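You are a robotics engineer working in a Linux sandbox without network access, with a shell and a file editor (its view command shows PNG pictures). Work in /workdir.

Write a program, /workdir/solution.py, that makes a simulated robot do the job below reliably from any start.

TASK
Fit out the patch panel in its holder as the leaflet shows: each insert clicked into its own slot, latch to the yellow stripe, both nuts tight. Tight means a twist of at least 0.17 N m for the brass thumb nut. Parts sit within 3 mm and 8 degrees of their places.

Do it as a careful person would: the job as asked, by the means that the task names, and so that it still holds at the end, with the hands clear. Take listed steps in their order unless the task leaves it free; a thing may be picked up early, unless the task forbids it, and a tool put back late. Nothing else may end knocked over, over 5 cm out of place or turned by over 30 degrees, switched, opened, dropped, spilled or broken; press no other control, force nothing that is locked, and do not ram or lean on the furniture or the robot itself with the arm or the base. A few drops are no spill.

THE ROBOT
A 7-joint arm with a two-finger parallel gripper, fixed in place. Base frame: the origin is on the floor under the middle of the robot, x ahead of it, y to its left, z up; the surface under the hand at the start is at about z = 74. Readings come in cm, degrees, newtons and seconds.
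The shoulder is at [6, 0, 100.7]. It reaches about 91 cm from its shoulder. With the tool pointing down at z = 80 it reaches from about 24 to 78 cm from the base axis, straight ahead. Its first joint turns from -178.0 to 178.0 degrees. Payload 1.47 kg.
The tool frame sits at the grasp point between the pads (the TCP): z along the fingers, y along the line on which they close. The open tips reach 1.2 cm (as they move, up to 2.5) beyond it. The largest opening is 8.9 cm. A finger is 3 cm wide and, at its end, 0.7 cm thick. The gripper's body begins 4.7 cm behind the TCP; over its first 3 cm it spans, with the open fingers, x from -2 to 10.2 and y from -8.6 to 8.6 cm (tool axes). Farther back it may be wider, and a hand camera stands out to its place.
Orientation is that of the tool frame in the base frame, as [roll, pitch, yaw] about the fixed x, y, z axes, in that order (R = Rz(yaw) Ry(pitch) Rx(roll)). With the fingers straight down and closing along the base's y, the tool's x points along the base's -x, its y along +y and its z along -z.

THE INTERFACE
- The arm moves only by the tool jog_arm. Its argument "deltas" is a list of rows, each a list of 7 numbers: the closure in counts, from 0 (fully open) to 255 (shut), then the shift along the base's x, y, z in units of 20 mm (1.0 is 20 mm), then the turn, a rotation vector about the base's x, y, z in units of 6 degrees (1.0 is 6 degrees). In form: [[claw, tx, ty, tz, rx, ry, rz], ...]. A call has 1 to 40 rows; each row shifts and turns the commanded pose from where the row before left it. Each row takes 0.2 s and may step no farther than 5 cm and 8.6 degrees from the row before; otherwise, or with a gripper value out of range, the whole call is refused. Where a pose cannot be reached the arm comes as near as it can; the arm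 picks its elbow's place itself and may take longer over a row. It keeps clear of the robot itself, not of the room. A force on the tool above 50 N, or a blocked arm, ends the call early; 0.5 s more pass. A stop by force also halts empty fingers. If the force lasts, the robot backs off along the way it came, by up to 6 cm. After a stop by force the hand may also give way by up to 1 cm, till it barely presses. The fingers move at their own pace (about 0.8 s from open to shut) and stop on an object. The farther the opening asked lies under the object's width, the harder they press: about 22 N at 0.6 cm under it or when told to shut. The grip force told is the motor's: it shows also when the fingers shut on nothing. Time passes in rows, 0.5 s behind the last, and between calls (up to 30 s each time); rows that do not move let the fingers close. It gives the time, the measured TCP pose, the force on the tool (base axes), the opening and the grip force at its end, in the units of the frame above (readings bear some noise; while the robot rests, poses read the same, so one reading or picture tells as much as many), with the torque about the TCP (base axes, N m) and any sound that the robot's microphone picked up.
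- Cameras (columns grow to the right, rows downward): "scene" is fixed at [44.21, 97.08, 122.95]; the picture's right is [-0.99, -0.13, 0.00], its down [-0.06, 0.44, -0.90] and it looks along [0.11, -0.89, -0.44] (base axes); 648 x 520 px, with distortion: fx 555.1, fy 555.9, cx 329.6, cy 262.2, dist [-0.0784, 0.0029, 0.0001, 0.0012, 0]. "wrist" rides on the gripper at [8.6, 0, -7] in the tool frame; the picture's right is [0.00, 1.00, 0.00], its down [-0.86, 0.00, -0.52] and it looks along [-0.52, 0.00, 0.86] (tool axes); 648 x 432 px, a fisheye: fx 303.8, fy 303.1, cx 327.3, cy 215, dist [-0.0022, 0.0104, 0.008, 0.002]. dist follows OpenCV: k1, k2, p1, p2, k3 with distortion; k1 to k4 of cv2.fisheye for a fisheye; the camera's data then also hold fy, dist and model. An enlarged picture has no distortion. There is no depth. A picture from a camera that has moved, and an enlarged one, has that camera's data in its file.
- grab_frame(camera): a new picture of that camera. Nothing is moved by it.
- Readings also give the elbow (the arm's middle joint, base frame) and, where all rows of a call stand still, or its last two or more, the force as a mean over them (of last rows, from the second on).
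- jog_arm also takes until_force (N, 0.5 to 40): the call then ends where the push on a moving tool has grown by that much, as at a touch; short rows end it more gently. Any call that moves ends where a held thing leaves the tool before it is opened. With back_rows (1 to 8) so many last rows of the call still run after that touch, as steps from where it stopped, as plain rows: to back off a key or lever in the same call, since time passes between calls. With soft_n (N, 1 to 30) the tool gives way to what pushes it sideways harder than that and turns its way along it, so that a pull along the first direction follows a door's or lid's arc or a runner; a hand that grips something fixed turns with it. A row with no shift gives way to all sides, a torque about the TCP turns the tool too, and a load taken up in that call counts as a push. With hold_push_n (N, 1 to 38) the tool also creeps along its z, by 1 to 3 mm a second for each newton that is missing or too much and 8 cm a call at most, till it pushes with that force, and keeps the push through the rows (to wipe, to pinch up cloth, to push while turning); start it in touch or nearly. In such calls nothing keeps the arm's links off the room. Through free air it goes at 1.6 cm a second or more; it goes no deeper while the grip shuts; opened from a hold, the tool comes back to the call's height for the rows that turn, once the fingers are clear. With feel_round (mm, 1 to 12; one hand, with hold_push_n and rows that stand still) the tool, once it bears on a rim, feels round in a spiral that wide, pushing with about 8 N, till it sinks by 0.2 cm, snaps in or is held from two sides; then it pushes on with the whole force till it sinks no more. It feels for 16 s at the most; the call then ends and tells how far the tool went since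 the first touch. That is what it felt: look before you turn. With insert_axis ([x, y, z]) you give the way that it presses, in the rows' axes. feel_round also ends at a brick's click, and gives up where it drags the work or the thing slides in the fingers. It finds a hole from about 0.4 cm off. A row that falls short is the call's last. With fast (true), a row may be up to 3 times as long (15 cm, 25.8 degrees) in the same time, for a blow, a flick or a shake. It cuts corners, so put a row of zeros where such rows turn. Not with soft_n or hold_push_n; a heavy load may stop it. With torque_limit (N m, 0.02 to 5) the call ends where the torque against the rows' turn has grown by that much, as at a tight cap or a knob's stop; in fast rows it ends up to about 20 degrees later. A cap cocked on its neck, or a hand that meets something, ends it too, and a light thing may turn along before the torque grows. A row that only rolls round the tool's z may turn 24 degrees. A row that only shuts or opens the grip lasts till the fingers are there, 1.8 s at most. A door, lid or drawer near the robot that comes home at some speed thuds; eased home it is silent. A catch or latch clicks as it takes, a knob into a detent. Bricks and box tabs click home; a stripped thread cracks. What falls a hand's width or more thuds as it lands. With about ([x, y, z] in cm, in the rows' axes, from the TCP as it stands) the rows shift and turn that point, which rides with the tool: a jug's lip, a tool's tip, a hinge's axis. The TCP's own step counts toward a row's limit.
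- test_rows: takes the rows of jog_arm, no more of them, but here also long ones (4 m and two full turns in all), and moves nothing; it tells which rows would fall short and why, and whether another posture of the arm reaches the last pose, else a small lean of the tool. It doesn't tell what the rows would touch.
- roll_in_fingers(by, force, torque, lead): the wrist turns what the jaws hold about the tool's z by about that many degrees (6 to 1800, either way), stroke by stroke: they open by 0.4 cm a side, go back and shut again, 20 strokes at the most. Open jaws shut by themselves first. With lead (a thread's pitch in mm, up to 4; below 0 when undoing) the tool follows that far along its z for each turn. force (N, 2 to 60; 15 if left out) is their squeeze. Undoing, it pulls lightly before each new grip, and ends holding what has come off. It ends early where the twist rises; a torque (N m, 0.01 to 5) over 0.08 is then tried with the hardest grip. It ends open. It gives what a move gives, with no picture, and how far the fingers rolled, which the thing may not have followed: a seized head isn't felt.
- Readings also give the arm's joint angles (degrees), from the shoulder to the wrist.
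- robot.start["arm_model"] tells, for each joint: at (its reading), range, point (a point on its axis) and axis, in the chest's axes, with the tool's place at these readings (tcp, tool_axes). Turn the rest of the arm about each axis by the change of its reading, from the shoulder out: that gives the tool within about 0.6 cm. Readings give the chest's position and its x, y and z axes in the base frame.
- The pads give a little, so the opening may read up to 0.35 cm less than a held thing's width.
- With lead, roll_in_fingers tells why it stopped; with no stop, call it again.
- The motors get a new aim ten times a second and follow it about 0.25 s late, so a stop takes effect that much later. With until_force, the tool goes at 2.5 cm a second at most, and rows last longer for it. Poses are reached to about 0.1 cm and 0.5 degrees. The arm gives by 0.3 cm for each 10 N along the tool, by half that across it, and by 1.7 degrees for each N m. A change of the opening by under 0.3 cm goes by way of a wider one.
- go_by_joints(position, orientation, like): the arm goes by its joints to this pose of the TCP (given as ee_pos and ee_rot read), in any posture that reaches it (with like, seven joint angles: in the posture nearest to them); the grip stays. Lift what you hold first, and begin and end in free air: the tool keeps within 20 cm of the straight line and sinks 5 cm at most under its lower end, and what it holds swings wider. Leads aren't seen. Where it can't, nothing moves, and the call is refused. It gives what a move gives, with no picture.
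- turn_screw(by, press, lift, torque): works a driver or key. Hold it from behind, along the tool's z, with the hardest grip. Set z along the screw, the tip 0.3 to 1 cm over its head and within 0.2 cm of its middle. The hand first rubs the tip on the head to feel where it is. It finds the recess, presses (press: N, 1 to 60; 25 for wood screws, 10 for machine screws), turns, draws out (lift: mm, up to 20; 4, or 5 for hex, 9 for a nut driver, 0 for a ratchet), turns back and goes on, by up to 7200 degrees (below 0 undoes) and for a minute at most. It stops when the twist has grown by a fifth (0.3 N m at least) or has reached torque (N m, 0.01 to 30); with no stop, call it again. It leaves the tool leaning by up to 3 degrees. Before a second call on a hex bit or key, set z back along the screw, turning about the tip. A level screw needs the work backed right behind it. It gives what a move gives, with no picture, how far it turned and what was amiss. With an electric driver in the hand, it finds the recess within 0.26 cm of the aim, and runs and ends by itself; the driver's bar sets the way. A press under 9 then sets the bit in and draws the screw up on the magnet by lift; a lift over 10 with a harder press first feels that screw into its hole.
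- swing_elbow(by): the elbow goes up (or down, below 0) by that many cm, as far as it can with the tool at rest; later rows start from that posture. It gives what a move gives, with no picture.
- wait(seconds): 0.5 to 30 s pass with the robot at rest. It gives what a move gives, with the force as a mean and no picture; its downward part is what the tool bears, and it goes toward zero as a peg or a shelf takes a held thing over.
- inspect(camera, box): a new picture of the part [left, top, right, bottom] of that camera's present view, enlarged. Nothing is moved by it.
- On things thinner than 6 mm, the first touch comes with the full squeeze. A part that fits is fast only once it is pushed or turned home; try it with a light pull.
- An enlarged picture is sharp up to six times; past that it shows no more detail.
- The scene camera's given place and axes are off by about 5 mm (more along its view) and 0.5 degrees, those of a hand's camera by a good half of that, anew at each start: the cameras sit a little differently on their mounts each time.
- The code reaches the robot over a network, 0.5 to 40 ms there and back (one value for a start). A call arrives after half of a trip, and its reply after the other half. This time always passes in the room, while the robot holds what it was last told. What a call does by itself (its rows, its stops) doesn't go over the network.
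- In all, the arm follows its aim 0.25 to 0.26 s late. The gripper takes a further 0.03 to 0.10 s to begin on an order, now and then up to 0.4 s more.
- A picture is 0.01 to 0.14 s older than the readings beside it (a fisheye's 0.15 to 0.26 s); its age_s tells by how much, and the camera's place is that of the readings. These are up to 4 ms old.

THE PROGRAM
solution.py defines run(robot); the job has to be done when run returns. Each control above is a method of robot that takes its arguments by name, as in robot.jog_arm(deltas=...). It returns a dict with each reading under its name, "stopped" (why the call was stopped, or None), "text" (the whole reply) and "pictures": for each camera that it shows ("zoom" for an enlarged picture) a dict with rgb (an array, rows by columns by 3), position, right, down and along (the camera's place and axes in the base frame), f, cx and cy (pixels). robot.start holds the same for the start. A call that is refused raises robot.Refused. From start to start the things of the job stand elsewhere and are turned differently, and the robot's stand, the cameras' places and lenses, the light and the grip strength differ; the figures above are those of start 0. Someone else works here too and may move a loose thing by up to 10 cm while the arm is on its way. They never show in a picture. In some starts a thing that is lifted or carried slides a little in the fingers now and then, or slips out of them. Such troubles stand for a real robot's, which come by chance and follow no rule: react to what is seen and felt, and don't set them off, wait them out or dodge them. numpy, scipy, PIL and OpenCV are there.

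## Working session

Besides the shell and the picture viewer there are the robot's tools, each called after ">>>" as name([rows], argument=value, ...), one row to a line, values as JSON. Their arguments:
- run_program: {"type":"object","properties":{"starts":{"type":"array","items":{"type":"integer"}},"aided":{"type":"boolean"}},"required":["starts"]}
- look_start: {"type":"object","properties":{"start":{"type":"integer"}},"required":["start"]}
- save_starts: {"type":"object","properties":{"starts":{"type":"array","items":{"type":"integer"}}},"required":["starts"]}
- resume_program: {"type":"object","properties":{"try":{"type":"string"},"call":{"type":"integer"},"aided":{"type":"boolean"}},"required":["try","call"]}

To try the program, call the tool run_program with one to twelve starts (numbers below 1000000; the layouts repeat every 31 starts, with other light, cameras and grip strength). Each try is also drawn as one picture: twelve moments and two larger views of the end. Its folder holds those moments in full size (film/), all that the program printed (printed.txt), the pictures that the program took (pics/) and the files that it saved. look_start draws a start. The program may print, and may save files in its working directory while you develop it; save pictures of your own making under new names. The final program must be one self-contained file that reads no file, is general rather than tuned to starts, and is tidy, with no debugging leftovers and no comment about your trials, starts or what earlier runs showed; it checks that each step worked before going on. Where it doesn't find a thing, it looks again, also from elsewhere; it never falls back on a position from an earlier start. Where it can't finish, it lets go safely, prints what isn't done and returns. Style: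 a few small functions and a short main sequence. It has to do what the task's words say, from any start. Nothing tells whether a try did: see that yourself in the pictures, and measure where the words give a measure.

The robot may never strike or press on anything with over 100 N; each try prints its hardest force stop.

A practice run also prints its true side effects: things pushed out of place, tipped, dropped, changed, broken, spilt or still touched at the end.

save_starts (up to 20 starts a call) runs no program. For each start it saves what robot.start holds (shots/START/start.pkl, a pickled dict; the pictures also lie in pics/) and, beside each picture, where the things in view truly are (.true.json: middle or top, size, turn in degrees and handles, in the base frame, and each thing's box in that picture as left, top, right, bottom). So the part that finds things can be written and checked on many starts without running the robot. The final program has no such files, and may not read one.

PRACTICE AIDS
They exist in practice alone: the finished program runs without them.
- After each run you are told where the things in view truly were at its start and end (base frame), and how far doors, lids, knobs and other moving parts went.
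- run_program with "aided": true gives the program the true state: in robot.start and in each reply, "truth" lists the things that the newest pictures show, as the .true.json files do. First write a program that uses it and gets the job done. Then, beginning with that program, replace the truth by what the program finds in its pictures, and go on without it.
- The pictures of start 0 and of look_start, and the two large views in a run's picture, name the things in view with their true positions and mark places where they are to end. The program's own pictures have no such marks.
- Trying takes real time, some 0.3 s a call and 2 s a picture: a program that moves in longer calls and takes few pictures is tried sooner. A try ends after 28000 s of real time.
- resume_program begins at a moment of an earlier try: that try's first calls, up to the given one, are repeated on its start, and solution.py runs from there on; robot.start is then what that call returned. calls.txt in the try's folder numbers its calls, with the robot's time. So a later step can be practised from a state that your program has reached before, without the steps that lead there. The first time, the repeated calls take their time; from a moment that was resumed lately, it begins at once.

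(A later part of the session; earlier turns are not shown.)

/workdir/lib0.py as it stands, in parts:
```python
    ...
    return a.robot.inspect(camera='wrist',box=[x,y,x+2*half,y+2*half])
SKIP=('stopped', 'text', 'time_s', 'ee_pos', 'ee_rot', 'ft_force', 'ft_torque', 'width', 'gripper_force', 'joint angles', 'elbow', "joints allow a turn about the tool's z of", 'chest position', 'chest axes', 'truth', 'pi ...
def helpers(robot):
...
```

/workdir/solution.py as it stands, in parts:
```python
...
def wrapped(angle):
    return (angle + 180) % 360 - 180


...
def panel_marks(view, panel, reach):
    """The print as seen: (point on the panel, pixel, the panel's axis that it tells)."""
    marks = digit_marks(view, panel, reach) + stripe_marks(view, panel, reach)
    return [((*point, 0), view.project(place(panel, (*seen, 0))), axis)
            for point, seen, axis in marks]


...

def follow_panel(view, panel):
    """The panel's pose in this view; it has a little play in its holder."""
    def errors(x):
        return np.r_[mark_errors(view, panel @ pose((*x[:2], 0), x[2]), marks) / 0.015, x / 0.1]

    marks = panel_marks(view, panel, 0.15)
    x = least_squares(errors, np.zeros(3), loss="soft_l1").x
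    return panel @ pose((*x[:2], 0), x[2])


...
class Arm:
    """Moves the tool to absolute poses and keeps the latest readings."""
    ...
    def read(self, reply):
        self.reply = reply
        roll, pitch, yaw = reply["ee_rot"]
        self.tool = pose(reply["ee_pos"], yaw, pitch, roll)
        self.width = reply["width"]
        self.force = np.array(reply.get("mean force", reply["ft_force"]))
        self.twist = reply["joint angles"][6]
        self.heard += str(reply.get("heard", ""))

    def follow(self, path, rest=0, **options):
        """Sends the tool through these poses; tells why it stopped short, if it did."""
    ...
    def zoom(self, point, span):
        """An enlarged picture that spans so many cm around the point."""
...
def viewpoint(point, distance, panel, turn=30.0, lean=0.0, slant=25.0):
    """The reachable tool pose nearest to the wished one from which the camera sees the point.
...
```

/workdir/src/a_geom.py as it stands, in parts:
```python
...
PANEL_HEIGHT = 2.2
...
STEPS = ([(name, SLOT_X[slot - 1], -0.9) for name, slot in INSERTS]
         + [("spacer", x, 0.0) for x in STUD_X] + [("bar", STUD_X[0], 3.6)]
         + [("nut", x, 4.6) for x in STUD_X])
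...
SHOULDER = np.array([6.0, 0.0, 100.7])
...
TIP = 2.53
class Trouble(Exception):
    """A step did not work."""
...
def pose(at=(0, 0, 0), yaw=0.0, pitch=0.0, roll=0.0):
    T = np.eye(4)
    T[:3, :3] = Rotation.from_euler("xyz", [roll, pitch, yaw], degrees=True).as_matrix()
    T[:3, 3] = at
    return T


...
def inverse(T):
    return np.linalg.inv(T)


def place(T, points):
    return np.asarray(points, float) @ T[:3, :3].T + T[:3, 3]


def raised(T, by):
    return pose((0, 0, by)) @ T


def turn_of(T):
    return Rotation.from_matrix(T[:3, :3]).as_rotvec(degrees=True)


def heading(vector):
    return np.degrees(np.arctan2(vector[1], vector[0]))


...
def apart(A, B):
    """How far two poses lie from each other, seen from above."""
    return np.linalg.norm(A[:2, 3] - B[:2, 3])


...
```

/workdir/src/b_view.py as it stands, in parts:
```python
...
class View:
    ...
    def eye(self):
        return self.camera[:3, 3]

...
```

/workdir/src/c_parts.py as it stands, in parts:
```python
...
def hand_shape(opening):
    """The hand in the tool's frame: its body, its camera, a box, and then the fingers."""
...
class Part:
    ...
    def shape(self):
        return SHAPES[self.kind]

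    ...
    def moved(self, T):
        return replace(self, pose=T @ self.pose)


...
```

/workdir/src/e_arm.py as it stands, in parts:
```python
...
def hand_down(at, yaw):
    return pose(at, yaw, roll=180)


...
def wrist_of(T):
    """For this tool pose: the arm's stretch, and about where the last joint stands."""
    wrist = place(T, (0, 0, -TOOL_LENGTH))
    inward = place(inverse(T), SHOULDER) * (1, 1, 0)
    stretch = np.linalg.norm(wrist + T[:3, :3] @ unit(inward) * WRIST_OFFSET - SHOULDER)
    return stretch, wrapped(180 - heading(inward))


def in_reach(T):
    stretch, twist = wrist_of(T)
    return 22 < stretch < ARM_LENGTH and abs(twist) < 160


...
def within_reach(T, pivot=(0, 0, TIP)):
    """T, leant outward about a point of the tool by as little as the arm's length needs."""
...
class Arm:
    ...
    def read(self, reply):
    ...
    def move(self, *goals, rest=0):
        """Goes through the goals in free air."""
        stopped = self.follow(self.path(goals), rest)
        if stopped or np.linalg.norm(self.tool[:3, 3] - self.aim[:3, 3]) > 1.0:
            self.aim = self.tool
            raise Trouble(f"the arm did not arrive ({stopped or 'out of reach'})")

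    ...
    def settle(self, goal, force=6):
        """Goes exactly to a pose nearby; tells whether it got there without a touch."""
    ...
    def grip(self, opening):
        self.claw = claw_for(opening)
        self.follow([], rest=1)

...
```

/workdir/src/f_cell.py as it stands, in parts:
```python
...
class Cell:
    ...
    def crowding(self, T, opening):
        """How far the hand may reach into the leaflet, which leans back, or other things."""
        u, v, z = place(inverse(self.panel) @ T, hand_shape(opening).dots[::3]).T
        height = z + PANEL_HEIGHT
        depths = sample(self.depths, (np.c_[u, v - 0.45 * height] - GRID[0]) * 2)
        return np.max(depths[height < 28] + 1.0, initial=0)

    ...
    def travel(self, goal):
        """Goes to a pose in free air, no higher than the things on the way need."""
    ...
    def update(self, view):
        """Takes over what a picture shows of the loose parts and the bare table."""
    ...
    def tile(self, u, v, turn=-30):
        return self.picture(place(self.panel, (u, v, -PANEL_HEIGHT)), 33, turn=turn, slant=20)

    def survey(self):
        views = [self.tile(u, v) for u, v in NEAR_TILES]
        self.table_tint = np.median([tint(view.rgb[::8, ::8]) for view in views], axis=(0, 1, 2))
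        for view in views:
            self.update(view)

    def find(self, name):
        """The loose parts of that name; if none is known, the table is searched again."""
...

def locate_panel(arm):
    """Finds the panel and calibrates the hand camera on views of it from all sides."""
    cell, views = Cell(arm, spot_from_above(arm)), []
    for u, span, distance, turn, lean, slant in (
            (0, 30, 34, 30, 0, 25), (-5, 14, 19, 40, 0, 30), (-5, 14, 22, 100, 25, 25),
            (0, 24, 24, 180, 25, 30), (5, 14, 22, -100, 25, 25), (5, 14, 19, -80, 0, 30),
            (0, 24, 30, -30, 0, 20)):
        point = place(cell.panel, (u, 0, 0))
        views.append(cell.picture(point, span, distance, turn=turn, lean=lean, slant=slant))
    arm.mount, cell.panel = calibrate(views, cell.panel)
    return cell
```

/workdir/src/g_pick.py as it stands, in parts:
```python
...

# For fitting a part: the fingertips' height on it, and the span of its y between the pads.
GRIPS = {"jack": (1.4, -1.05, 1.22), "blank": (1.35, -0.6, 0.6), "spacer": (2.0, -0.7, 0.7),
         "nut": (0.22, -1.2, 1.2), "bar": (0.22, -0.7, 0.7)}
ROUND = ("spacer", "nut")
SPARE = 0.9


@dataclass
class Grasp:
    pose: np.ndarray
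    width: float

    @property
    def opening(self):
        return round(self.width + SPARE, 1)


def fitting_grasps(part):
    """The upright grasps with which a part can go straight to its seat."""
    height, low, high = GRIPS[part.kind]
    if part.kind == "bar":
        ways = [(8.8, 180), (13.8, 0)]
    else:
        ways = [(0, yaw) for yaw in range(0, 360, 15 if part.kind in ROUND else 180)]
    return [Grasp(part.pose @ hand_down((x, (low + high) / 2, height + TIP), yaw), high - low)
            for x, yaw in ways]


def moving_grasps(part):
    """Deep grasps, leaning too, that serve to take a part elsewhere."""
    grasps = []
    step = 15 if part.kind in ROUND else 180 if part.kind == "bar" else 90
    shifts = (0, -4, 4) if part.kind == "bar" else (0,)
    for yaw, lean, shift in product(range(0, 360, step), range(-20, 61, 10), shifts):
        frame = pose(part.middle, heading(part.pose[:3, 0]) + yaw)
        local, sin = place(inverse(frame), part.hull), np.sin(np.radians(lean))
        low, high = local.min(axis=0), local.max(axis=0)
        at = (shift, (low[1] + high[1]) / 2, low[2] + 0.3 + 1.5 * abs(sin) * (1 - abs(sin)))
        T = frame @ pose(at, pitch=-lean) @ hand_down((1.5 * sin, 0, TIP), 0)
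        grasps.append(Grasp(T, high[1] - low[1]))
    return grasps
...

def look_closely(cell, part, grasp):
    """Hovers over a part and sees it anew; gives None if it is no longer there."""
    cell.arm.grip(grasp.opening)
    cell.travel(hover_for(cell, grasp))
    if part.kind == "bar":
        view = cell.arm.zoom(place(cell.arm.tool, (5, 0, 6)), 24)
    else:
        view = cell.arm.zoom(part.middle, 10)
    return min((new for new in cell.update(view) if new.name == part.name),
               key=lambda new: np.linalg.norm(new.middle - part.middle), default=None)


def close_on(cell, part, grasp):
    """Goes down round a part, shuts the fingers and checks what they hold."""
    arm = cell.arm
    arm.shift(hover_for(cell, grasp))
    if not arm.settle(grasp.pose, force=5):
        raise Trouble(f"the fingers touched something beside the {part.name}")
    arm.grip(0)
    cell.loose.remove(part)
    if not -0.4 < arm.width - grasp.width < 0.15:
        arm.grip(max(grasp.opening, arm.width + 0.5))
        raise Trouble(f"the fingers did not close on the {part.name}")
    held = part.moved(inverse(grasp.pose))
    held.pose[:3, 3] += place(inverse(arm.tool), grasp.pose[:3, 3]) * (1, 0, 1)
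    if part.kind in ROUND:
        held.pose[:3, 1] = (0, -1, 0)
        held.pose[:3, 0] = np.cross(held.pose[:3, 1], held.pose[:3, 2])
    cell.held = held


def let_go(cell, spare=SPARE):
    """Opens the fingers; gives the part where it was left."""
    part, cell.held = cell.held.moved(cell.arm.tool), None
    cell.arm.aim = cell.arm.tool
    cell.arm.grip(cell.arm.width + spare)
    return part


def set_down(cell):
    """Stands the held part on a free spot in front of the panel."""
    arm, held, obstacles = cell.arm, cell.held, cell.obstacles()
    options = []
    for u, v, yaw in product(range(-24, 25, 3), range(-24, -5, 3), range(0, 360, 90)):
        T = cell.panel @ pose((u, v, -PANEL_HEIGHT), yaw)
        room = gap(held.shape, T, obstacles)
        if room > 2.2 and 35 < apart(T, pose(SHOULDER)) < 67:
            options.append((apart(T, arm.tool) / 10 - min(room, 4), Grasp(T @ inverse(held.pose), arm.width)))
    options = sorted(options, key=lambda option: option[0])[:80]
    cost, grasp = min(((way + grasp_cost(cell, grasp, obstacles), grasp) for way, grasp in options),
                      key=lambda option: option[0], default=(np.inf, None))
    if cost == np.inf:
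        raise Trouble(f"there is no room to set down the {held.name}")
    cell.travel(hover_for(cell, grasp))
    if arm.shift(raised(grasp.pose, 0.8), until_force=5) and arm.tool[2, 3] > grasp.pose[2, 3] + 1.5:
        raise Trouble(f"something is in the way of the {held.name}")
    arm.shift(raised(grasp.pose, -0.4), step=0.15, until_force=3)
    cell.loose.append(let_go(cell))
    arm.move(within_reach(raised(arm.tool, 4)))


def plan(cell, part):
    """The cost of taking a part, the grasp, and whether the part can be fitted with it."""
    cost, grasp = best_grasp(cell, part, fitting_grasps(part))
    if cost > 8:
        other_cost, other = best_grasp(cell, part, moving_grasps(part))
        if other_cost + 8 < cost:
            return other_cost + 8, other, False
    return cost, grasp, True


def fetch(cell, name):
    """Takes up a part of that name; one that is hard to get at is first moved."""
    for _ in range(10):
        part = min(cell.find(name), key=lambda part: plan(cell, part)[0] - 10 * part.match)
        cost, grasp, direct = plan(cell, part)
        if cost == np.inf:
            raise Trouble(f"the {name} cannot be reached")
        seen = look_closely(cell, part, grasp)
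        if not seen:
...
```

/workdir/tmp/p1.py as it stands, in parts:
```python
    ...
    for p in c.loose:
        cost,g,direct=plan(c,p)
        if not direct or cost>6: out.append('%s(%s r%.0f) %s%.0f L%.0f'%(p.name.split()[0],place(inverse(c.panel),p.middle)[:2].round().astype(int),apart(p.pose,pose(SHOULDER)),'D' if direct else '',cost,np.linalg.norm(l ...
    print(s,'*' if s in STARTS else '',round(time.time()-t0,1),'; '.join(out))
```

View /workdir/shots/25/pics/000_scene.png

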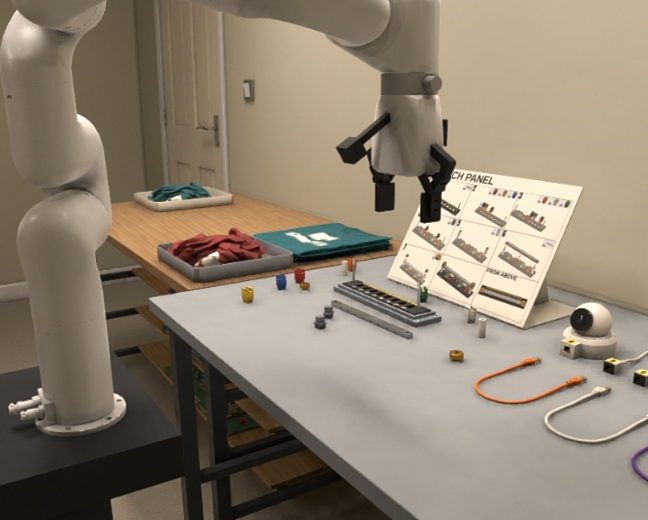

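```bash
cd /workdir && python - <<'E'
p='src/g_pick.py'; s=open(p).read()
a=s.index("# For fitting a part"); b=s.index("def look_closely")
s=s[:a]+'''# For fitting a part: the fingertips' height on it, and the span of its y between the pads.
GRIPS = {"jack": (1.4, -1.05, 1.22), "blank": (1.35, -0.6, 0.6), "spacer": (2.0, -0.7, 0.7),
         "nut": (0.22, -1.2, 1.2), "bar": (0.22, -0.7, 0.7)}
ROUND = ("spacer", "nut")
SPARE = 0.9


@dataclass
class Grasp:
    """A tool pose, the width that it closes on, and what speaks against it."""
    pose: np.ndarray
    width: float
    cost: float = 0.0
    fits: bool = False

    @property
    def opening(self):
        return round(self.width + SPARE, 1)


def fitting_grasps(part):
    """The upright grasps with which a part can go straight to its seat."""
    height, low, high = GRIPS[part.kind]
    if part.kind == "bar":
        ways = [(8.8, 180), (13.8, 0)]
    else:
        ways = [(0, yaw) for yaw in range(0, 360, 15 if part.kind in ROUND else 180)]
    return [Grasp(part.pose @ hand_down((x, (low + high) / 2, height + TIP), yaw), high - low, fits=True)
            for x, yaw in ways]


def moving_grasps(part):
    """Grasps that only serve to take a part elsewhere: leaning, askew or high up if need be."""
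    grasps, hull = [], part.hull
    tall = np.ptp(hull[:, 2])
    yaws, shifts = ((0, 180), (0, -4, 4)) if part.kind == "bar" else (range(0, 360, 15), (0,))
    for yaw, shift in product(yaws, shifts):
        frame = pose(part.middle - (0, 0, tall / 2), heading(part.pose[:3, 0]) + yaw)
        across = place(inverse(frame), hull)[:, 1]
        askew = 0 if part.kind in ROUND else abs((yaw + 45) % 90 - 45)
        for lean, height in product(range(-20, 66, 7), (0.3, 1.2, 1.9, 2.4)):
            sin = np.sin(np.radians(lean + 0))
            at = (shift, (across.min() + across.max()) / 2, height + 1.5 * abs(sin) * (1 - abs(sin)))
            if at[2] < tall - 0.55:
                T = frame @ pose(at, pitch=-lean) @ hand_down((1.5 * sin, 0, TIP), 0)
                grasps.append(Grasp(T, np.ptp(across), 8 + abs(lean) / 20 + askew / 4 + height))
    return grasps


def hover_for(cell, grasp):
    lowest = place(grasp.pose, hand_shape(grasp.opening).hull)[:, 2].min()
    return raised(grasp.pose, cell.table + 4.3 - lowest)


def grasp_cost(cell, grasp, obstacles):
    """Small where the hand has room all round, infinite where it cannot go."""
    T, hand = grasp.pose, hand_shape(grasp.opening)
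    if not (in_reach(T) and in_reach(hover_for(cell, grasp))):
        return np.inf
    room = gap(hand, T, obstacles)
    if room < 0.2 or place(T, hand.hull[:24])[:, 2].min() < cell.table + 2:
        return np.inf
    twist = wrist_of(T)[1]
    return (grasp.cost + 20 * cell.crowding(T, grasp.opening) + 4 * max(1.2 - room, 0)
            + max(abs(twist) - 130, 0) / 15 + abs(twist - wrist_of(cell.arm.tool)[1]) / 150)


def best_grasp(cell, grasps, obstacles):
    """The best of these grasps, with its whole cost."""
    best = Grasp(np.eye(4), 0, np.inf)
    for grasp in sorted(grasps, key=lambda grasp: grasp.cost):
        if grasp.cost < best.cost:
            near = obstacles[np.linalg.norm(obstacles - grasp.pose[:3, 3], axis=1) < 14]
            best = min(best, replace(grasp, cost=grasp_cost(cell, grasp, near)), key=lambda g: g.cost)
    return best


def plan(cell, part):
    return best_grasp(cell, fitting_grasps(part) + moving_grasps(part), cell.obstacles(but=part))


'''.replace("lean + 0","lean").replace("range(-20, 66, 7)","range(-21, 66, 7)")+s[b:]
a=s.index("def set_down")
s=s[:a]+'''def set_down(cell):
    """Stands the held part on a free spot in front of the panel."""
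    arm, held, obstacles = cell.arm, cell.held, cell.obstacles()
    options = []
    for u, v, yaw in product(range(-24, 25, 3), range(-24, -5, 3), range(0, 360, 90)):
        T = cell.panel @ pose((u, v, -PANEL_HEIGHT), yaw)
        room = gap(held.shape, T, obstacles)
        if room > 2.2 and 35 < apart(T, pose(SHOULDER)) < 67:
            cost = apart(T, arm.tool) / 10 + max(4 - room, 0) + yaw % 180 / 45
            options.append(Grasp(T @ inverse(held.pose), arm.width, cost))
    grasp = best_grasp(cell, options, obstacles)
    if grasp.cost == np.inf:
        raise Trouble(f"there is no room to set down the {held.name}")
    lift = cell.table + 4.3 - place(grasp.pose, held.hull)[:, 2].min()
    cell.travel(within_reach(raised(grasp.pose, lift)))
    if arm.shift(raised(grasp.pose, 0.8), until_force=5) and arm.tool[2, 3] > grasp.pose[2, 3] + 1.5:
        raise Trouble(f"something is in the way of the {held.name}")
    arm.shift(raised(grasp.pose, -0.4), step=0.15, until_force=3)
    cell.loose.append(let_go(cell))
    arm.move(within_reach(raised(arm.tool, 4)))


def fetch(cell, name):
    """Takes up a part of that name; one that is hard to get at is first moved."""
    arm, looked_round = cell.arm, False
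    for _ in range(10):
        part, grasp = min(((part, plan(cell, part)) for part in cell.find(name)),
                          key=lambda option: option[1].cost - 10 * option[0].match)
        if grasp.cost > 14 and not looked_round:
            cell.update(cell.tile(*place(inverse(cell.panel), part.middle)[:2] + (0, 4)))
            looked_round = True
            continue
        if grasp.cost == np.inf:
            raise Trouble(f"the {name} cannot be reached")
        seen = look_closely(cell, part, grasp)
        cell.loose = [other for other in cell.loose if other is not part]
        if not seen:
            continue
        grasp = plan(cell, seen)
        change = inverse(hover_for(cell, grasp)) @ arm.tool
        if np.linalg.norm(change[:3, 3]) < 1.5 and np.linalg.norm(turn_of(change)) < 25:
            close_on(cell, seen, grasp)
            if grasp.fits:
                return
            set_down(cell)
    raise Trouble(f"the {name} could not be taken up")


'''
s=s.replace("""    if not -0.4 < arm.width - grasp.width < 0.15:
        arm.grip(max(grasp.opening, arm.width + 0.5))
""","""    if not (-0.4 if grasp.fits else 1 - grasp.width) < arm.width - grasp.width < 0.15:
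        arm.grip(grasp.opening)
""")
open(p,'w').write(s)
s=open('tmp/p1.py').read()
s=s.replace("cost,g,direct=plan(c,p)","g=plan(c,p); cost,direct=g.cost,g.fits").replace("if not direct or cost>6","if cost>12")
open('tmp/p1.py','w').write(s)
E
python tmp/p1.py
```

```text
0  2.1 
1 * 4.4 
2 * 4.2 
3  3.2 blank([30 11] r75) 83 L63; white([4 4] r66) 14 L21
4 * 4.6 blue([-5  5] r73) 14 L14
5  2.0 
6 * 4.9 
7  2.4 bar([-31 -12] r70) inf L0; green([25  7] r64) 14 L7
8 * 3.9 
9  3.2 white([-13   5] r68) 13 L7; orange([-29   7] r77) 15 L63; nut([-24  14] r81) 106 L49
10  2.9 blank([34  9] r69) 95 L56
11  2.1 
12 * 3.5 
13 * 4.3 orange([-28  16] r85) 19 L56
14  2.3 
15  4.4 spacer([29 12] r69) 86 L63
16  2.7 
17 * 4.7 
18  2.2 
19  2.4 
20  2.5 
21  3.8 green([23 14] r70) 83 L63; nut([23 19] r75) 199 L49
22  3.3 spacer([-24  11] r76) 13 L56
23 * 4.1 
24  4.5 blue([20 13] r69) 67 L63; orange([14 10] r66) 14 L21
25 * 4.2 orange([-27  10] r87) 18 L63
26 * 3.8 
27 * 4.5 blue([30 17] r74) 13 L21
28  2.0 
29 * 4.2 
30  2.1 
```

```bash
cd /workdir && python - <<'E'
p='src/g_pick.py'; s=open(p).read()
s=s.replace("if at[2] < tall - 0.55:","if height < tall - 0.55:")
open(p,'w').write(s)
E
cat > src/h_fit.py <<'E'
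# ---------------------------------------------------------------- fitting the parts

# How far above its seat a part is held for the last look, and where it first meets the panel.
LOOK_HEIGHT = {"jack": 3.9, "blank": 3.9, "spacer": 6.6, "bar": 3.0, "nut": 2.0}
ENTRY_HEIGHT = {"jack": 0.9, "blank": 0.9, "spacer": 5.8, "bar": 2.2, "nut": 1.2}
TIGHT = 0.19


def seats_for(kind, x, z):
    """The poses on the panel at which a part sits right."""
    if kind == "bar":
        return [pose((x, 0, z)), pose((-x, 0, z), 180)]
    return [pose((x, 0, z), yaw) for yaw in ((0, 180) if kind in ROUND else (0,))]


def tool_for(cell, seat, height=0.0):
    """The tool pose that puts the held part so high over its seat."""
    held = cell.held
    return within_reach(raised(cell.panel @ seat, height) @ inverse(held.pose), held.pose[:3, 3])


def see_held(cell):
    """Sees how the part lies in the fingers; it can only slide along the pads."""
    def slid(T, x):
        pad = pose((0, 0, TIP - 0.5))
        return tool @ pad @ pose((x[0], x[3] / 4, x[1]), pitch=10 * x[2]) @ inverse(tool @ pad) @ T

    arm, held, tool = cell.arm, cell.held, cell.arm.tool
    if held.kind == "bar":
        view = arm.zoom(place(tool, (6, 0, TIP)), 16)
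    else:
        view = arm.zoom(place(tool, held.middle), 6)
    cell.last_view = view


def bring_over(cell, seat):
    """Holds the part right over its seat, going by a picture of both."""
    arm, kind = cell.arm, cell.held.kind
    cell.travel(tool_for(cell, seat, LOOK_HEIGHT[kind]))
    see_held(cell)
    middle = place(cell.panel, (0.7 * place(inverse(cell.panel), arm.tool[:3, 3])[0], 0, 0))
    cell.panel = follow_panel(arm.zoom(middle, 20), cell.panel)
    arm.settle(tool_for(cell, seat, LOOK_HEIGHT[kind]))
    return arm.settle(tool_for(cell, seat, ENTRY_HEIGHT[kind] + 0.35), force=4)


def lacking(cell, seat):
    """How far the held part is still above its seat."""
    return place(inverse(cell.panel @ seat) @ cell.arm.tool, cell.held.pose[:3, 3])[2]


def press(cell, seat, height, force, step=0.2):
    """Lowers the held part to that height over its seat, or until it pushes with that force."""
    arm = cell.arm
    goal = raised(arm.aim, height - lacking(cell, seat))
    return arm.follow(arm.line(arm.aim, goal, arm.twist, step), rest=1, until_force=force)


def feel_for(cell):
    """Feels round for the slot or the stud that the part has missed."""
    cell.arm.follow([], rest=3, hold_push_n=8, feel_round=3, insert_axis=[0, 0, -1])
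    cell.arm.aim = cell.arm.tool


def click_in(cell, seat):
    arm = cell.arm
    arm.heard = ""
    press(cell, seat, -0.7, 12)
    if "snap" not in arm.heard and lacking(cell, seat) < 1.3:
        feel_for(cell)
        if "snap" not in arm.heard and lacking(cell, seat) < 0.5:
            press(cell, seat, -0.9, 12)
    return "snap" in arm.heard


def slip_on(cell, seat):
    """Lowers a spacer, the bar or a nut over the studs as far as it goes."""
    kind = cell.held.kind
    enough = 0.8 if kind in ROUND else 0.4
    if press(cell, seat, ENTRY_HEIGHT[kind] - 0.6, 4) and lacking(cell, seat) > enough:
        feel_for(cell)
    if lacking(cell, seat) > ENTRY_HEIGHT[kind] - 0.3:
        return False
    press(cell, seat, 0.9, 6, step=0.5)
    press(cell, seat, -0.5, 4)
    return lacking(cell, seat) < enough


def spin(cell, degrees, sink=0.0, step=23.0, **options):
    """Turns the tool clockwise about its own axis, sinking by so much."""
    arm, count = cell.arm, int(abs(degrees) / step) + 1
    path = [arm.aim @ pose((0, 0, sink * s), degrees * s) for s in np.arange(1, count + 1) / count]
    return arm.follow(path, **options)


def tighten(cell, seat):
    """Screws a nut down stroke by stroke; gives the greatest twist that it took."""
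    arm, best, tries = cell.arm, 0.0, 0
    for _ in range(22):
        stroke = 125 - arm.twist
        sink = min(stroke / 3600, max(lacking(cell, seat) + 0.05, 0))
        if spin(cell, stroke, sink, rest=1, torque_limit=0.12) and lacking(cell, seat) < 0.25:
            for _ in range(12):
                spin(cell, 3, rest=3)
                best = max(best, arm.reply["ft_torque"][2])
                if best > TIGHT + 0.03:
                    return best
            tries += 1
            if best > TIGHT or tries == 3:
                return best
        arm.aim = arm.tool
        arm.grip(3.3)
        spin(cell, -125 - arm.twist, rest=1)
        arm.settle(arm.aim)
        arm.grip(0)
    return best


def fit_part(cell, name, x, z):
    arm = cell.arm
    fetch(cell, name)
    kind = cell.held.kind
    seat = min(seats_for(kind, x, z), key=lambda seat: abs(
        wrist_of(tool_for(cell, seat))[1] - (-180 if kind == "nut" else arm.twist)))
    for _ in range(3):
        if bring_over(cell, seat) and (click_in if kind in ("jack", "blank") else slip_on)(cell, seat):
            break
    else:
        raise Trouble(f"the {name} did not go onto its seat")
    if kind == "nut" and tighten(cell, seat) < TIGHT:
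        raise Trouble("the nut did not get tight")
    part = let_go(cell, 0.6)
    cell.fitted.append(replace(part, pose=cell.panel @ seat))
    arm.move(within_reach(raised(arm.tool, LOOK_HEIGHT[kind] - 1)))


E
cat > src/z_main.py <<'E'
# ---------------------------------------------------------------- the job

def recover(cell):
    """Gets the hand free after a step that failed."""
    arm = cell.arm
    arm.aim = arm.tool
    arm.grip(0 if cell.held else arm.width)
    if cell.held and arm.width < 0.6:
        cell.held = None
    with suppress(Trouble):
        if cell.held:
            set_down(cell)


def persist(cell, step):
    for tries_left in range(3, -1, -1):
        try:
            return fit_part(cell, *step)
        except Trouble as trouble:
            print(f"{step[0]}: {trouble}")
            recover(cell)
            if not tries_left:
                raise


def run(robot):
    arm, steps = Arm(robot), list(STEPS)
    try:
        cell = locate_panel(arm)
        cell.survey()
        while steps:
            persist(cell, steps[0])
            steps.pop(0)
        cell.travel(cell.viewpoint(cell.panel[:3, 3], 34))
    except Trouble as trouble:
        print(f"Stopped: {trouble}. Not fitted: {', '.join(step[0] for step in steps)}.")
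E
cat > src/y_debug.py <<'E'

# ======== development only
import time as _time, pickle as _pickle
_LOG=[]; _G={'t0':_time.time(),'n':0,'truth':[], 'pics':[]}
def _note(*a):
    line='%4d %5.0f '%(_G['n'],_G.get('t',0))+' '.join(str(np.round(x,2).tolist()) if isinstance(x,(np.ndarray,float)) else str(x) for x in a)
    open('log.txt','a').write(line+'\n')
class _Robot:
    def __init__(s,r): s.r=r; s.start=r.start; s.Refused=r.Refused
    def __getattr__(s,k):
        f=getattr(s.r,k)
        def call(**kw):
            rep=f(**kw); _G['n']+=1; _G['t']=rep.get('time_s',_G.get('t',0))
            if rep.get('truth') is not None: _G['truth']=rep['truth']
            opts={a:b for a,b in kw.items() if a not in('deltas','camera','like')}
            open('calls.log','a').write('%d %.1f %s rows=%d %s pos=%s rot=%s F=%s Tz=%s w=%s J7=%s %s %s\n'%(_G['n'],_G['t'],k,len(kw.get('deltas',[])),opts,rep.get('ee_pos'),rep.get('ee_rot'),rep.get('mean force',rep.get('ft_force')),rep.get('ft_torque'),rep.get('width'),(rep.get('joint angles') or [0]*7)[6],rep.get('heard',''),rep.get('stopped') or ''))
            if kw.get('feel_round') or rep.get('stopped'): open('calls.log','a').write('      '+rep['text'].replace('\n',' | ')[:330]+'\n')
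            return rep
        return call
def _true(part):
    c=[t for t in _G['truth'] if 'centre' in t and (part.kind in t['name']) and (part.kind!='jack' or part.colour in t['name'])]
    if not c: return None
    mid=place(part.pose,(part.shape.hull.min(0)+part.shape.hull.max(0))/2)
    t=min(c,key=lambda t:np.linalg.norm(t['centre']-mid))
    return (mid-t['centre']).round(2).tolist(), round(float(wrapped(heading(part.pose[:3,0])-t.get('yaw',0))),1), {k:v for k,v in t.items() if k not in('name','centre','yaw','box','handles')}
def _wrap(name,after=None,before=None,owner=None):
    g=globals(); f=getattr(owner,name) if owner else g[name]
    def w(*a,**k):
        if before: before(*a,**k)
        r=f(*a,**k)
        if after: after(r,*a,**k)
        return r
    setattr(owner,name,w) if owner else g.__setitem__(name,w)
def _uv(cell,p): return place(inverse(cell.panel),p.middle)[:2].round(1).tolist()
def _keep(kind,cell,view,**more):
    d=dict(view.data); d['rgb']=np.uint8(d['rgb'])
    _G['k']=_G.get('k',0)+1
    _pickle.dump(dict(kind=kind,n=_G['n'],pic=d,tool=view.tool,opening=view.opening,mount=cell.arm.mount,panel=cell.panel,tint=cell.table_tint,truth=_G['truth'],
        held=cell.held and (cell.held.kind,cell.held.pose,cell.held.colour),fitted=[(p.kind,p.pose,p.colour) for p in cell.fitted],loose=[(p.kind,p.pose,p.colour) for p in cell.loose],**more),open('v%04d_%s.pkl'%(_G['n'],kind),'wb'))
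_wrap('locate_panel',lambda c,arm:_note('panel',c.panel[:3,3],float(heading(c.panel[:3,0])),'mount',arm.mount[:3,3],turn_of(arm.mount)))
_wrap('update',lambda r,c,v:_note('  sees',[(p.name,_uv(c,p),round(float(p.match),2),round(float(p.sureness))) for p in r]),lambda c,v:_keep('look',c,v),owner=Cell)
_wrap('look_closely',lambda r,c,p,g:_note(' close look',p.name,'cost %.1f'%g.cost,'fits' if g.fits else 'moves',r and (r.middle-p.middle).round(2).tolist(),r and _true(r)))
_wrap('close_on',lambda r,c,p,g:_note(' holds',p.name,c.arm.width,'of',float(g.width),c.held.pose[:3,3],'twist',c.arm.twist))
_wrap('set_down',lambda r,c:_note(' set down',_uv(c,c.loose[-1])))
_wrap('see_held',lambda r,c:(_keep('held',c,c.last_view),_note(' in hand',c.held.pose[:3,3],turn_of(pose(roll=180)@c.held.pose),_true(c.held.moved(c.arm.tool)))))
_wrap('follow_panel',lambda r,v,p:_note(' panel moved',(inverse(p)@r)[:3,3],float(heading((inverse(p)@r)[:3,0])),len(panel_marks(v,r,.15))))
_wrap('bring_over',lambda r,c,s:_note(' over',r,place(inverse(c.panel@s)@c.arm.tool,c.held.pose[:3,3])))
_wrap('press',lambda r,c,s,*a,**k:_note('  press',a,bool(r),place(inverse(c.panel@s)@c.arm.tool,c.held.pose[:3,3]),c.arm.force,c.arm.heard))
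_wrap('feel_for',lambda r,c:_note('  FELT',c.arm.force,c.arm.heard))
_wrap('tighten',lambda r,c,s:_note(' tight',float(r),float(lacking(c,s))))
_wrap('fit_part',None,lambda c,*s:_note('STEP',s[0],float(s[1])))
_wrap('recover',None,lambda c:_note('RECOVER',c.held and c.held.name,c.arm.width))
_run=run
def run(robot):
    try: _run(_Robot(robot))
    finally: print('calls',_G['n'],'sim',_G.get('t'),'real',round(_time.time()-_G['t0']))
E
cat > build.sh <<'E'
#!/bin/bash
# usage: build.sh [final | extra files...]   (default: the program with the debug wrapper)
cd /workdir
if [ "$1" = final ]; then cat src/[a-w]_*.py src/z_*.py > solution.py
else cat src/[a-w]_*.py src/z_*.py src/y_debug.py "$@" > solution.py; fi
python -c "import ast,sys;ast.parse(open('solution.py').read())" && wc -l solution.py
python -m pyflakes solution.py 2>/dev/null | head
E
./build.sh; python tmp/p1.py | grep -a inf; git add -A >/dev/null; git commit -qm "cell, pick, fit"
```

```text
1337 solution.py
bash: git: command not found
bash: git: command not found
```

>>> run_program(starts=[1,2,8,23], aided=true)

```text
start 1: the program ran to its end; ended at 989 s after 571 calls; force stops 0; side effects: none; picture: runs/015_start1/film.png
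truly, at the start (base frame, cm): cable bar middle [53.7, 15.7, 74.5], turned 9.0 degrees; long spacer middle [57.1, 37.0, 75.8], turned -138.0 degrees; long spacer middle [64.0, -7.2, 75.8], turned -107.0 degrees; blue keystone jack middle [80.4, 22.1, 75.6], turned 165.0 degrees; yellow keystone jack middle [50.5, 6.3, 75.6], turned -64.0 degrees; blank insert middle [80.0, 14.5, 75.2], turned -41.0 degrees; red keystone jack middle [76.9, 37.1, 75.6], turned 110.0 degrees; green keystone jack middle [65.0, 3.5, 75.6], turned 117.0 degrees; white keystone jack middle [80.5, 8.4, 75.6], turned 161.0 degrees; blank insert middle [64.5, 24.7, 75.2], turned -94.0 degrees; orange keystone jack middle [62.7, 9.1, 75.6], turned 30.0 degrees; brass thumb nut middle [66.5, 32.5, 74.7], turned -169.0 degrees; brass thumb nut middle [82.0, -6.3, 74.7], turned 70.0 degrees; patch panel middle [72.5, 11.0, 78.6], turned -90.0 degrees
truly, at the end (base frame, cm): cable bar middle [72.6, 11.0, 80.3], turned 90.0 degrees; long spacer middle [72.5, -0.3, 78.0], turned -148.0 degrees; long spacer middle [72.5, 22.4, 78.0], turned -96.0 degrees; blue keystone jack middle [72.6, 19.8, 77.0], turned -90.0 degrees; yellow keystone jack middle [72.6, 17.3, 77.0], turned -90.0 degrees; blank insert middle [72.6, 4.8, 76.6], turned -90.0 degrees; red keystone jack middle [72.6, 12.3, 77.0], turned -90.0 degrees; green keystone jack middle [72.6, 9.8, 77.0], turned -90.0 degrees; white keystone jack middle [72.6, 7.3, 77.0], turned -90.0 degrees; blank insert middle [72.6, 14.8, 76.6], turned -90.0 degrees; orange keystone jack middle [72.6, 2.3, 77.0], turned -90.0 degrees; brass thumb nut middle [72.5, 22.3, 81.5], turned 143.0 degrees; brass thumb nut middle [72.5, -0.3, 81.5], turned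 92.0 degrees; patch panel middle [72.5, 11.0, 78.6], turned -90.0 degrees; patch panel leaflet middle [96.8, 14.3, 87.3], turned -87.0 degrees; first orange patch plug latch middle [75.5, -27.7, 75.0], turned to -0.0 degrees (shut 0.0, open 8.0)
truly, parts that move: first orange patch plug latch turns from 0 (shut) to 8 (open) degrees: -0 at the start, -0 to -0 on the way, -0 at the end
calls 571 sim 989.3 real 1775

start 2: the program ran to its end; ended at 1304 s after 701 calls; force stops 1, the hardest at 50 N; side effects: panel bar is still touched; picture: runs/015_start2/film.png
truly, at the start (base frame, cm): cable bar middle [59.6, 10.1, 74.5], turned 100.0 degrees; long spacer middle [73.8, 15.4, 75.8], turned 20.0 degrees; long spacer middle [67.5, -17.7, 75.8], turned -35.0 degrees; blue keystone jack middle [55.9, -9.7, 75.6], turned 94.0 degrees; yellow keystone jack middle [53.4, 35.6, 75.6], turned -81.0 degrees; blank insert middle [76.5, 3.3, 75.2], turned 155.0 degrees; red keystone jack middle [59.1, -14.2, 75.6], turned -110.0 degrees; green keystone jack middle [61.8, -18.5, 75.6], turned -88.0 degrees; white keystone jack middle [70.7, -8.5, 75.6], turned -124.0 degrees; blank insert middle [80.3, 36.6, 75.2], turned -138.0 degrees; orange keystone jack middle [59.5, -4.9, 75.6], turned -11.0 degrees; brass thumb nut middle [59.5, 38.7, 74.7], turned 63.0 degrees; brass thumb nut middle [69.5, -13.0, 74.7], turned -93.0 degrees; patch panel middle [67.5, 11.0, 78.6], turned -90.0 degrees
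truly, at the end (base frame, cm): cable bar middle [58.4, 11.4, 79.1], turned 90.0 degrees; long spacer middle [58.5, 0.2, 76.8], turned 35.0 degrees; long spacer middle [58.3, 22.7, 76.8], turned -24.0 degrees; blue keystone jack middle [58.5, 20.2, 75.8], turned -89.0 degrees; yellow keystone jack middle [58.5, 17.7, 75.8], turned -90.0 degrees; blank insert middle [58.5, 15.2, 75.4], turned -90.0 degrees; red keystone jack middle [58.5, 12.7, 75.8], turned -90.0 degrees; green keystone jack middle [58.5, 10.2, 75.8], turned -89.0 degrees; white keystone jack middle [58.6, 7.7, 75.8], turned -90.0 degrees; blank insert middle [58.6, 5.2, 75.4], turned -89.0 degrees; orange keystone jack middle [58.6, 2.7, 75.8], turned -90.0 degrees; brass thumb nut middle [62.8, 22.7, 75.2], turned -93.0 degrees; brass thumb nut middle [58.3, 22.8, 80.3], turned -104.0 degrees; patch panel middle [58.4, 11.5, 77.4], turned -90.0 degrees; patch panel leaflet middle [92.5, 10.8, 87.3], turned -100.0 degrees; grey washing basket middle [53.0, 62.4, 76.0], turned -90.0 degrees
truly, parts that move: first orange patch plug latch turns from 0 (shut) to 8 (open) degrees: -0 at the start, -0 to -0 on the way, -0 at the end
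red jack: the red jack did not go onto its seat
green jack: the green jack did not go onto its seat
nut: the nut did not get tight
nut: the nut did not get tight
nut: the fingers touched something beside the nut
nut: the fingers touched something beside the nut
Stopped: the fingers touched something beside the nut. Not fitted: nut, nut.
calls 701 sim 1304.4 real 2130

start 8: the program ran to its end; ended at 1049 s after 626 calls; force stops 0; side effects: none; picture: runs/015_start8/film.png
truly, at the start (base frame, cm): cable bar middle [48.8, -9.3, 74.5], turned 173.0 degrees; long spacer middle [69.3, 20.4, 75.8], turned 151.0 degrees; long spacer middle [50.6, -20.7, 75.8], turned 143.0 degrees; blue keystone jack middle [77.8, 7.2, 75.6], turned -34.0 degrees; yellow keystone jack middle [52.5, -0.2, 75.6], turned 20.0 degrees; blank insert middle [51.2, -27.0, 75.2], turned 103.0 degrees; red keystone jack middle [50.3, 6.1, 75.6], turned -109.0 degrees; green keystone jack middle [77.2, -6.6, 75.6], turned -6.0 degrees; white keystone jack middle [66.3, -14.9, 75.6], turned -67.0 degrees; blank insert middle [54.1, 12.1, 75.2], turned -83.0 degrees; orange keystone jack middle [75.1, 17.4, 75.6], turned -76.0 degrees; brass thumb nut middle [55.6, 17.9, 74.7], turned -3.0 degrees; brass thumb nut middle [68.3, -28.9, 74.7], turned -53.0 degrees; red t-shirt middle [51.9, 53.0, 77.3]; grey washing basket middle [53.0, 52.4, 76.0], turned -90.0 degrees; patch panel middle [67.5, 1.0, 78.6], turned -90.0 degrees
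truly, at the end (base frame, cm): cable bar middle [67.5, 1.0, 80.3], turned -90.0 degrees; long spacer middle [67.5, -10.3, 78.0], turned 98.0 degrees; long spacer middle [67.5, 12.3, 78.0], turned -91.0 degrees; blue keystone jack middle [67.6, 9.8, 77.0], turned -90.0 degrees; yellow keystone jack middle [67.6, 7.3, 77.0], turned -90.0 degrees; blank insert middle [67.6, -5.2, 76.6], turned -91.0 degrees; red keystone jack middle [67.6, 2.3, 77.0], turned -90.0 degrees; green keystone jack middle [67.6, -0.2, 77.0], turned -90.0 degrees; white keystone jack middle [67.6, -2.7, 77.0], turned -90.0 degrees; blank insert middle [67.6, 4.8, 76.6], turned -90.0 degrees; orange keystone jack middle [67.6, -7.7, 77.0], turned -90.0 degrees; brass thumb nut middle [67.5, 12.3, 81.5], turned -57.0 degrees; brass thumb nut middle [67.5, -10.3, 81.5], turned -117.0 degrees; patch panel middle [67.5, 1.0, 78.6], turned -90.0 degrees; patch panel leaflet middle [93.0, 1.8, 87.3], turned -90.0 degrees; first orange patch plug latch middle [70.5, -37.7, 75.0], turned to -0.0 degrees (shut 0.0, open 8.0)
truly, parts that move: first orange patch plug latch turns from 0 (shut) to 8 (open) degrees: -0 at the start, -0 to -0 on the way, -0 at the end
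orange jack: the orange jack did not go onto its seat
green jack: the green jack did not go onto its seat
calls 626 sim 1048.7 real 1882

start 23: the program ran to its end; ended at 2502 s after 801 calls; force stops 1, the hardest at 50 N; side effects: patch panel tipped; picture: runs/015_start23/film.png
truly, at the start (base frame, cm): cable bar middle [45.0, 21.7, 74.5], turned 85.0 degrees; long spacer middle [50.6, 13.6, 75.8], turned -108.0 degrees; long spacer middle [55.7, -0.6, 75.8], turned 126.0 degrees; blue keystone jack middle [70.5, 23.9, 75.6], turned -132.0 degrees; yellow keystone jack middle [51.6, 28.9, 75.6], turned -82.0 degrees; blank insert middle [71.2, 9.5, 75.2], turned 150.0 degrees; red keystone jack middle [71.0, 32.5, 75.6], turned -26.0 degrees; green keystone jack middle [59.6, -1.0, 75.6], turned -93.0 degrees; white keystone jack middle [37.9, 3.2, 75.6], turned -146.0 degrees; blank insert middle [47.0, 37.1, 75.2], turned 95.0 degrees; orange keystone jack middle [49.8, 22.8, 75.6], turned 96.0 degrees; brass thumb nut middle [49.1, 45.0, 74.7], turned -80.0 degrees; brass thumb nut middle [56.3, 5.8, 74.7], turned -180.0 degrees
truly, at the end (base frame, cm): cable bar middle [66.9, 63.0, 78.8], turned -128.0 degrees; long spacer middle [75.6, 70.5, 80.1], turned 51.0 degrees; long spacer middle [61.6, 52.8, 78.7], turned -139.0 degrees; blue keystone jack middle [64.0, 54.2, 79.1], turned 52.0 degrees; yellow keystone jack middle [65.6, 56.1, 79.2], turned 52.0 degrees; blank insert middle [67.4, 57.8, 79.5], turned 52.0 degrees; red keystone jack middle [68.7, 60.0, 79.5], turned 52.0 degrees; green keystone jack middle [70.2, 62.0, 79.7], turned 52.0 degrees; white keystone jack middle [71.7, 64.0, 79.8], turned 52.0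 degrees; blank insert middle [73.6, 65.7, 80.0], turned 52.0 degrees; orange keystone jack middle [74.8, 67.9, 80.1], turned 52.0 degrees; brass thumb nut middle [73.0, 72.6, 79.0], turned 163.0 degrees; brass thumb nut middle [59.1, 54.9, 77.8], turned 59.0 degrees; red t-shirt middle [47.0, 73.1, 77.3]; grey washing basket middle [48.0, 72.5, 76.0], turned -90.0 degrees; patch panel middle [68.2, 62.0, 79.2], turned 52.0 degrees
truly, parts that move: first orange patch plug latch turns from 0 (shut) to 8 (open) degrees: -0 at the start, -0 to -0 on the way, -0 at the end; second orange patch plug latch turns from 0 (shut) to 8 (open) degrees: -0 at the start, -0 to -0 on the way, -0 at the end; first white patch plug latch turns from 0 (shut) to 8 (open) degrees: -0 at the start, -0 to -0 on the way, -0 at the end
red jack: the red jack did not go onto its seat
blank: the fingers touched something beside the blank
nut: the nut did not get tight
nut: no nut is to be seen
nut: no nut is to be seen
nut: no nut is to be seen
Stopped: no nut is to be seen. Not fitted: nut.
calls 801 sim 2502.2 real 4781
```

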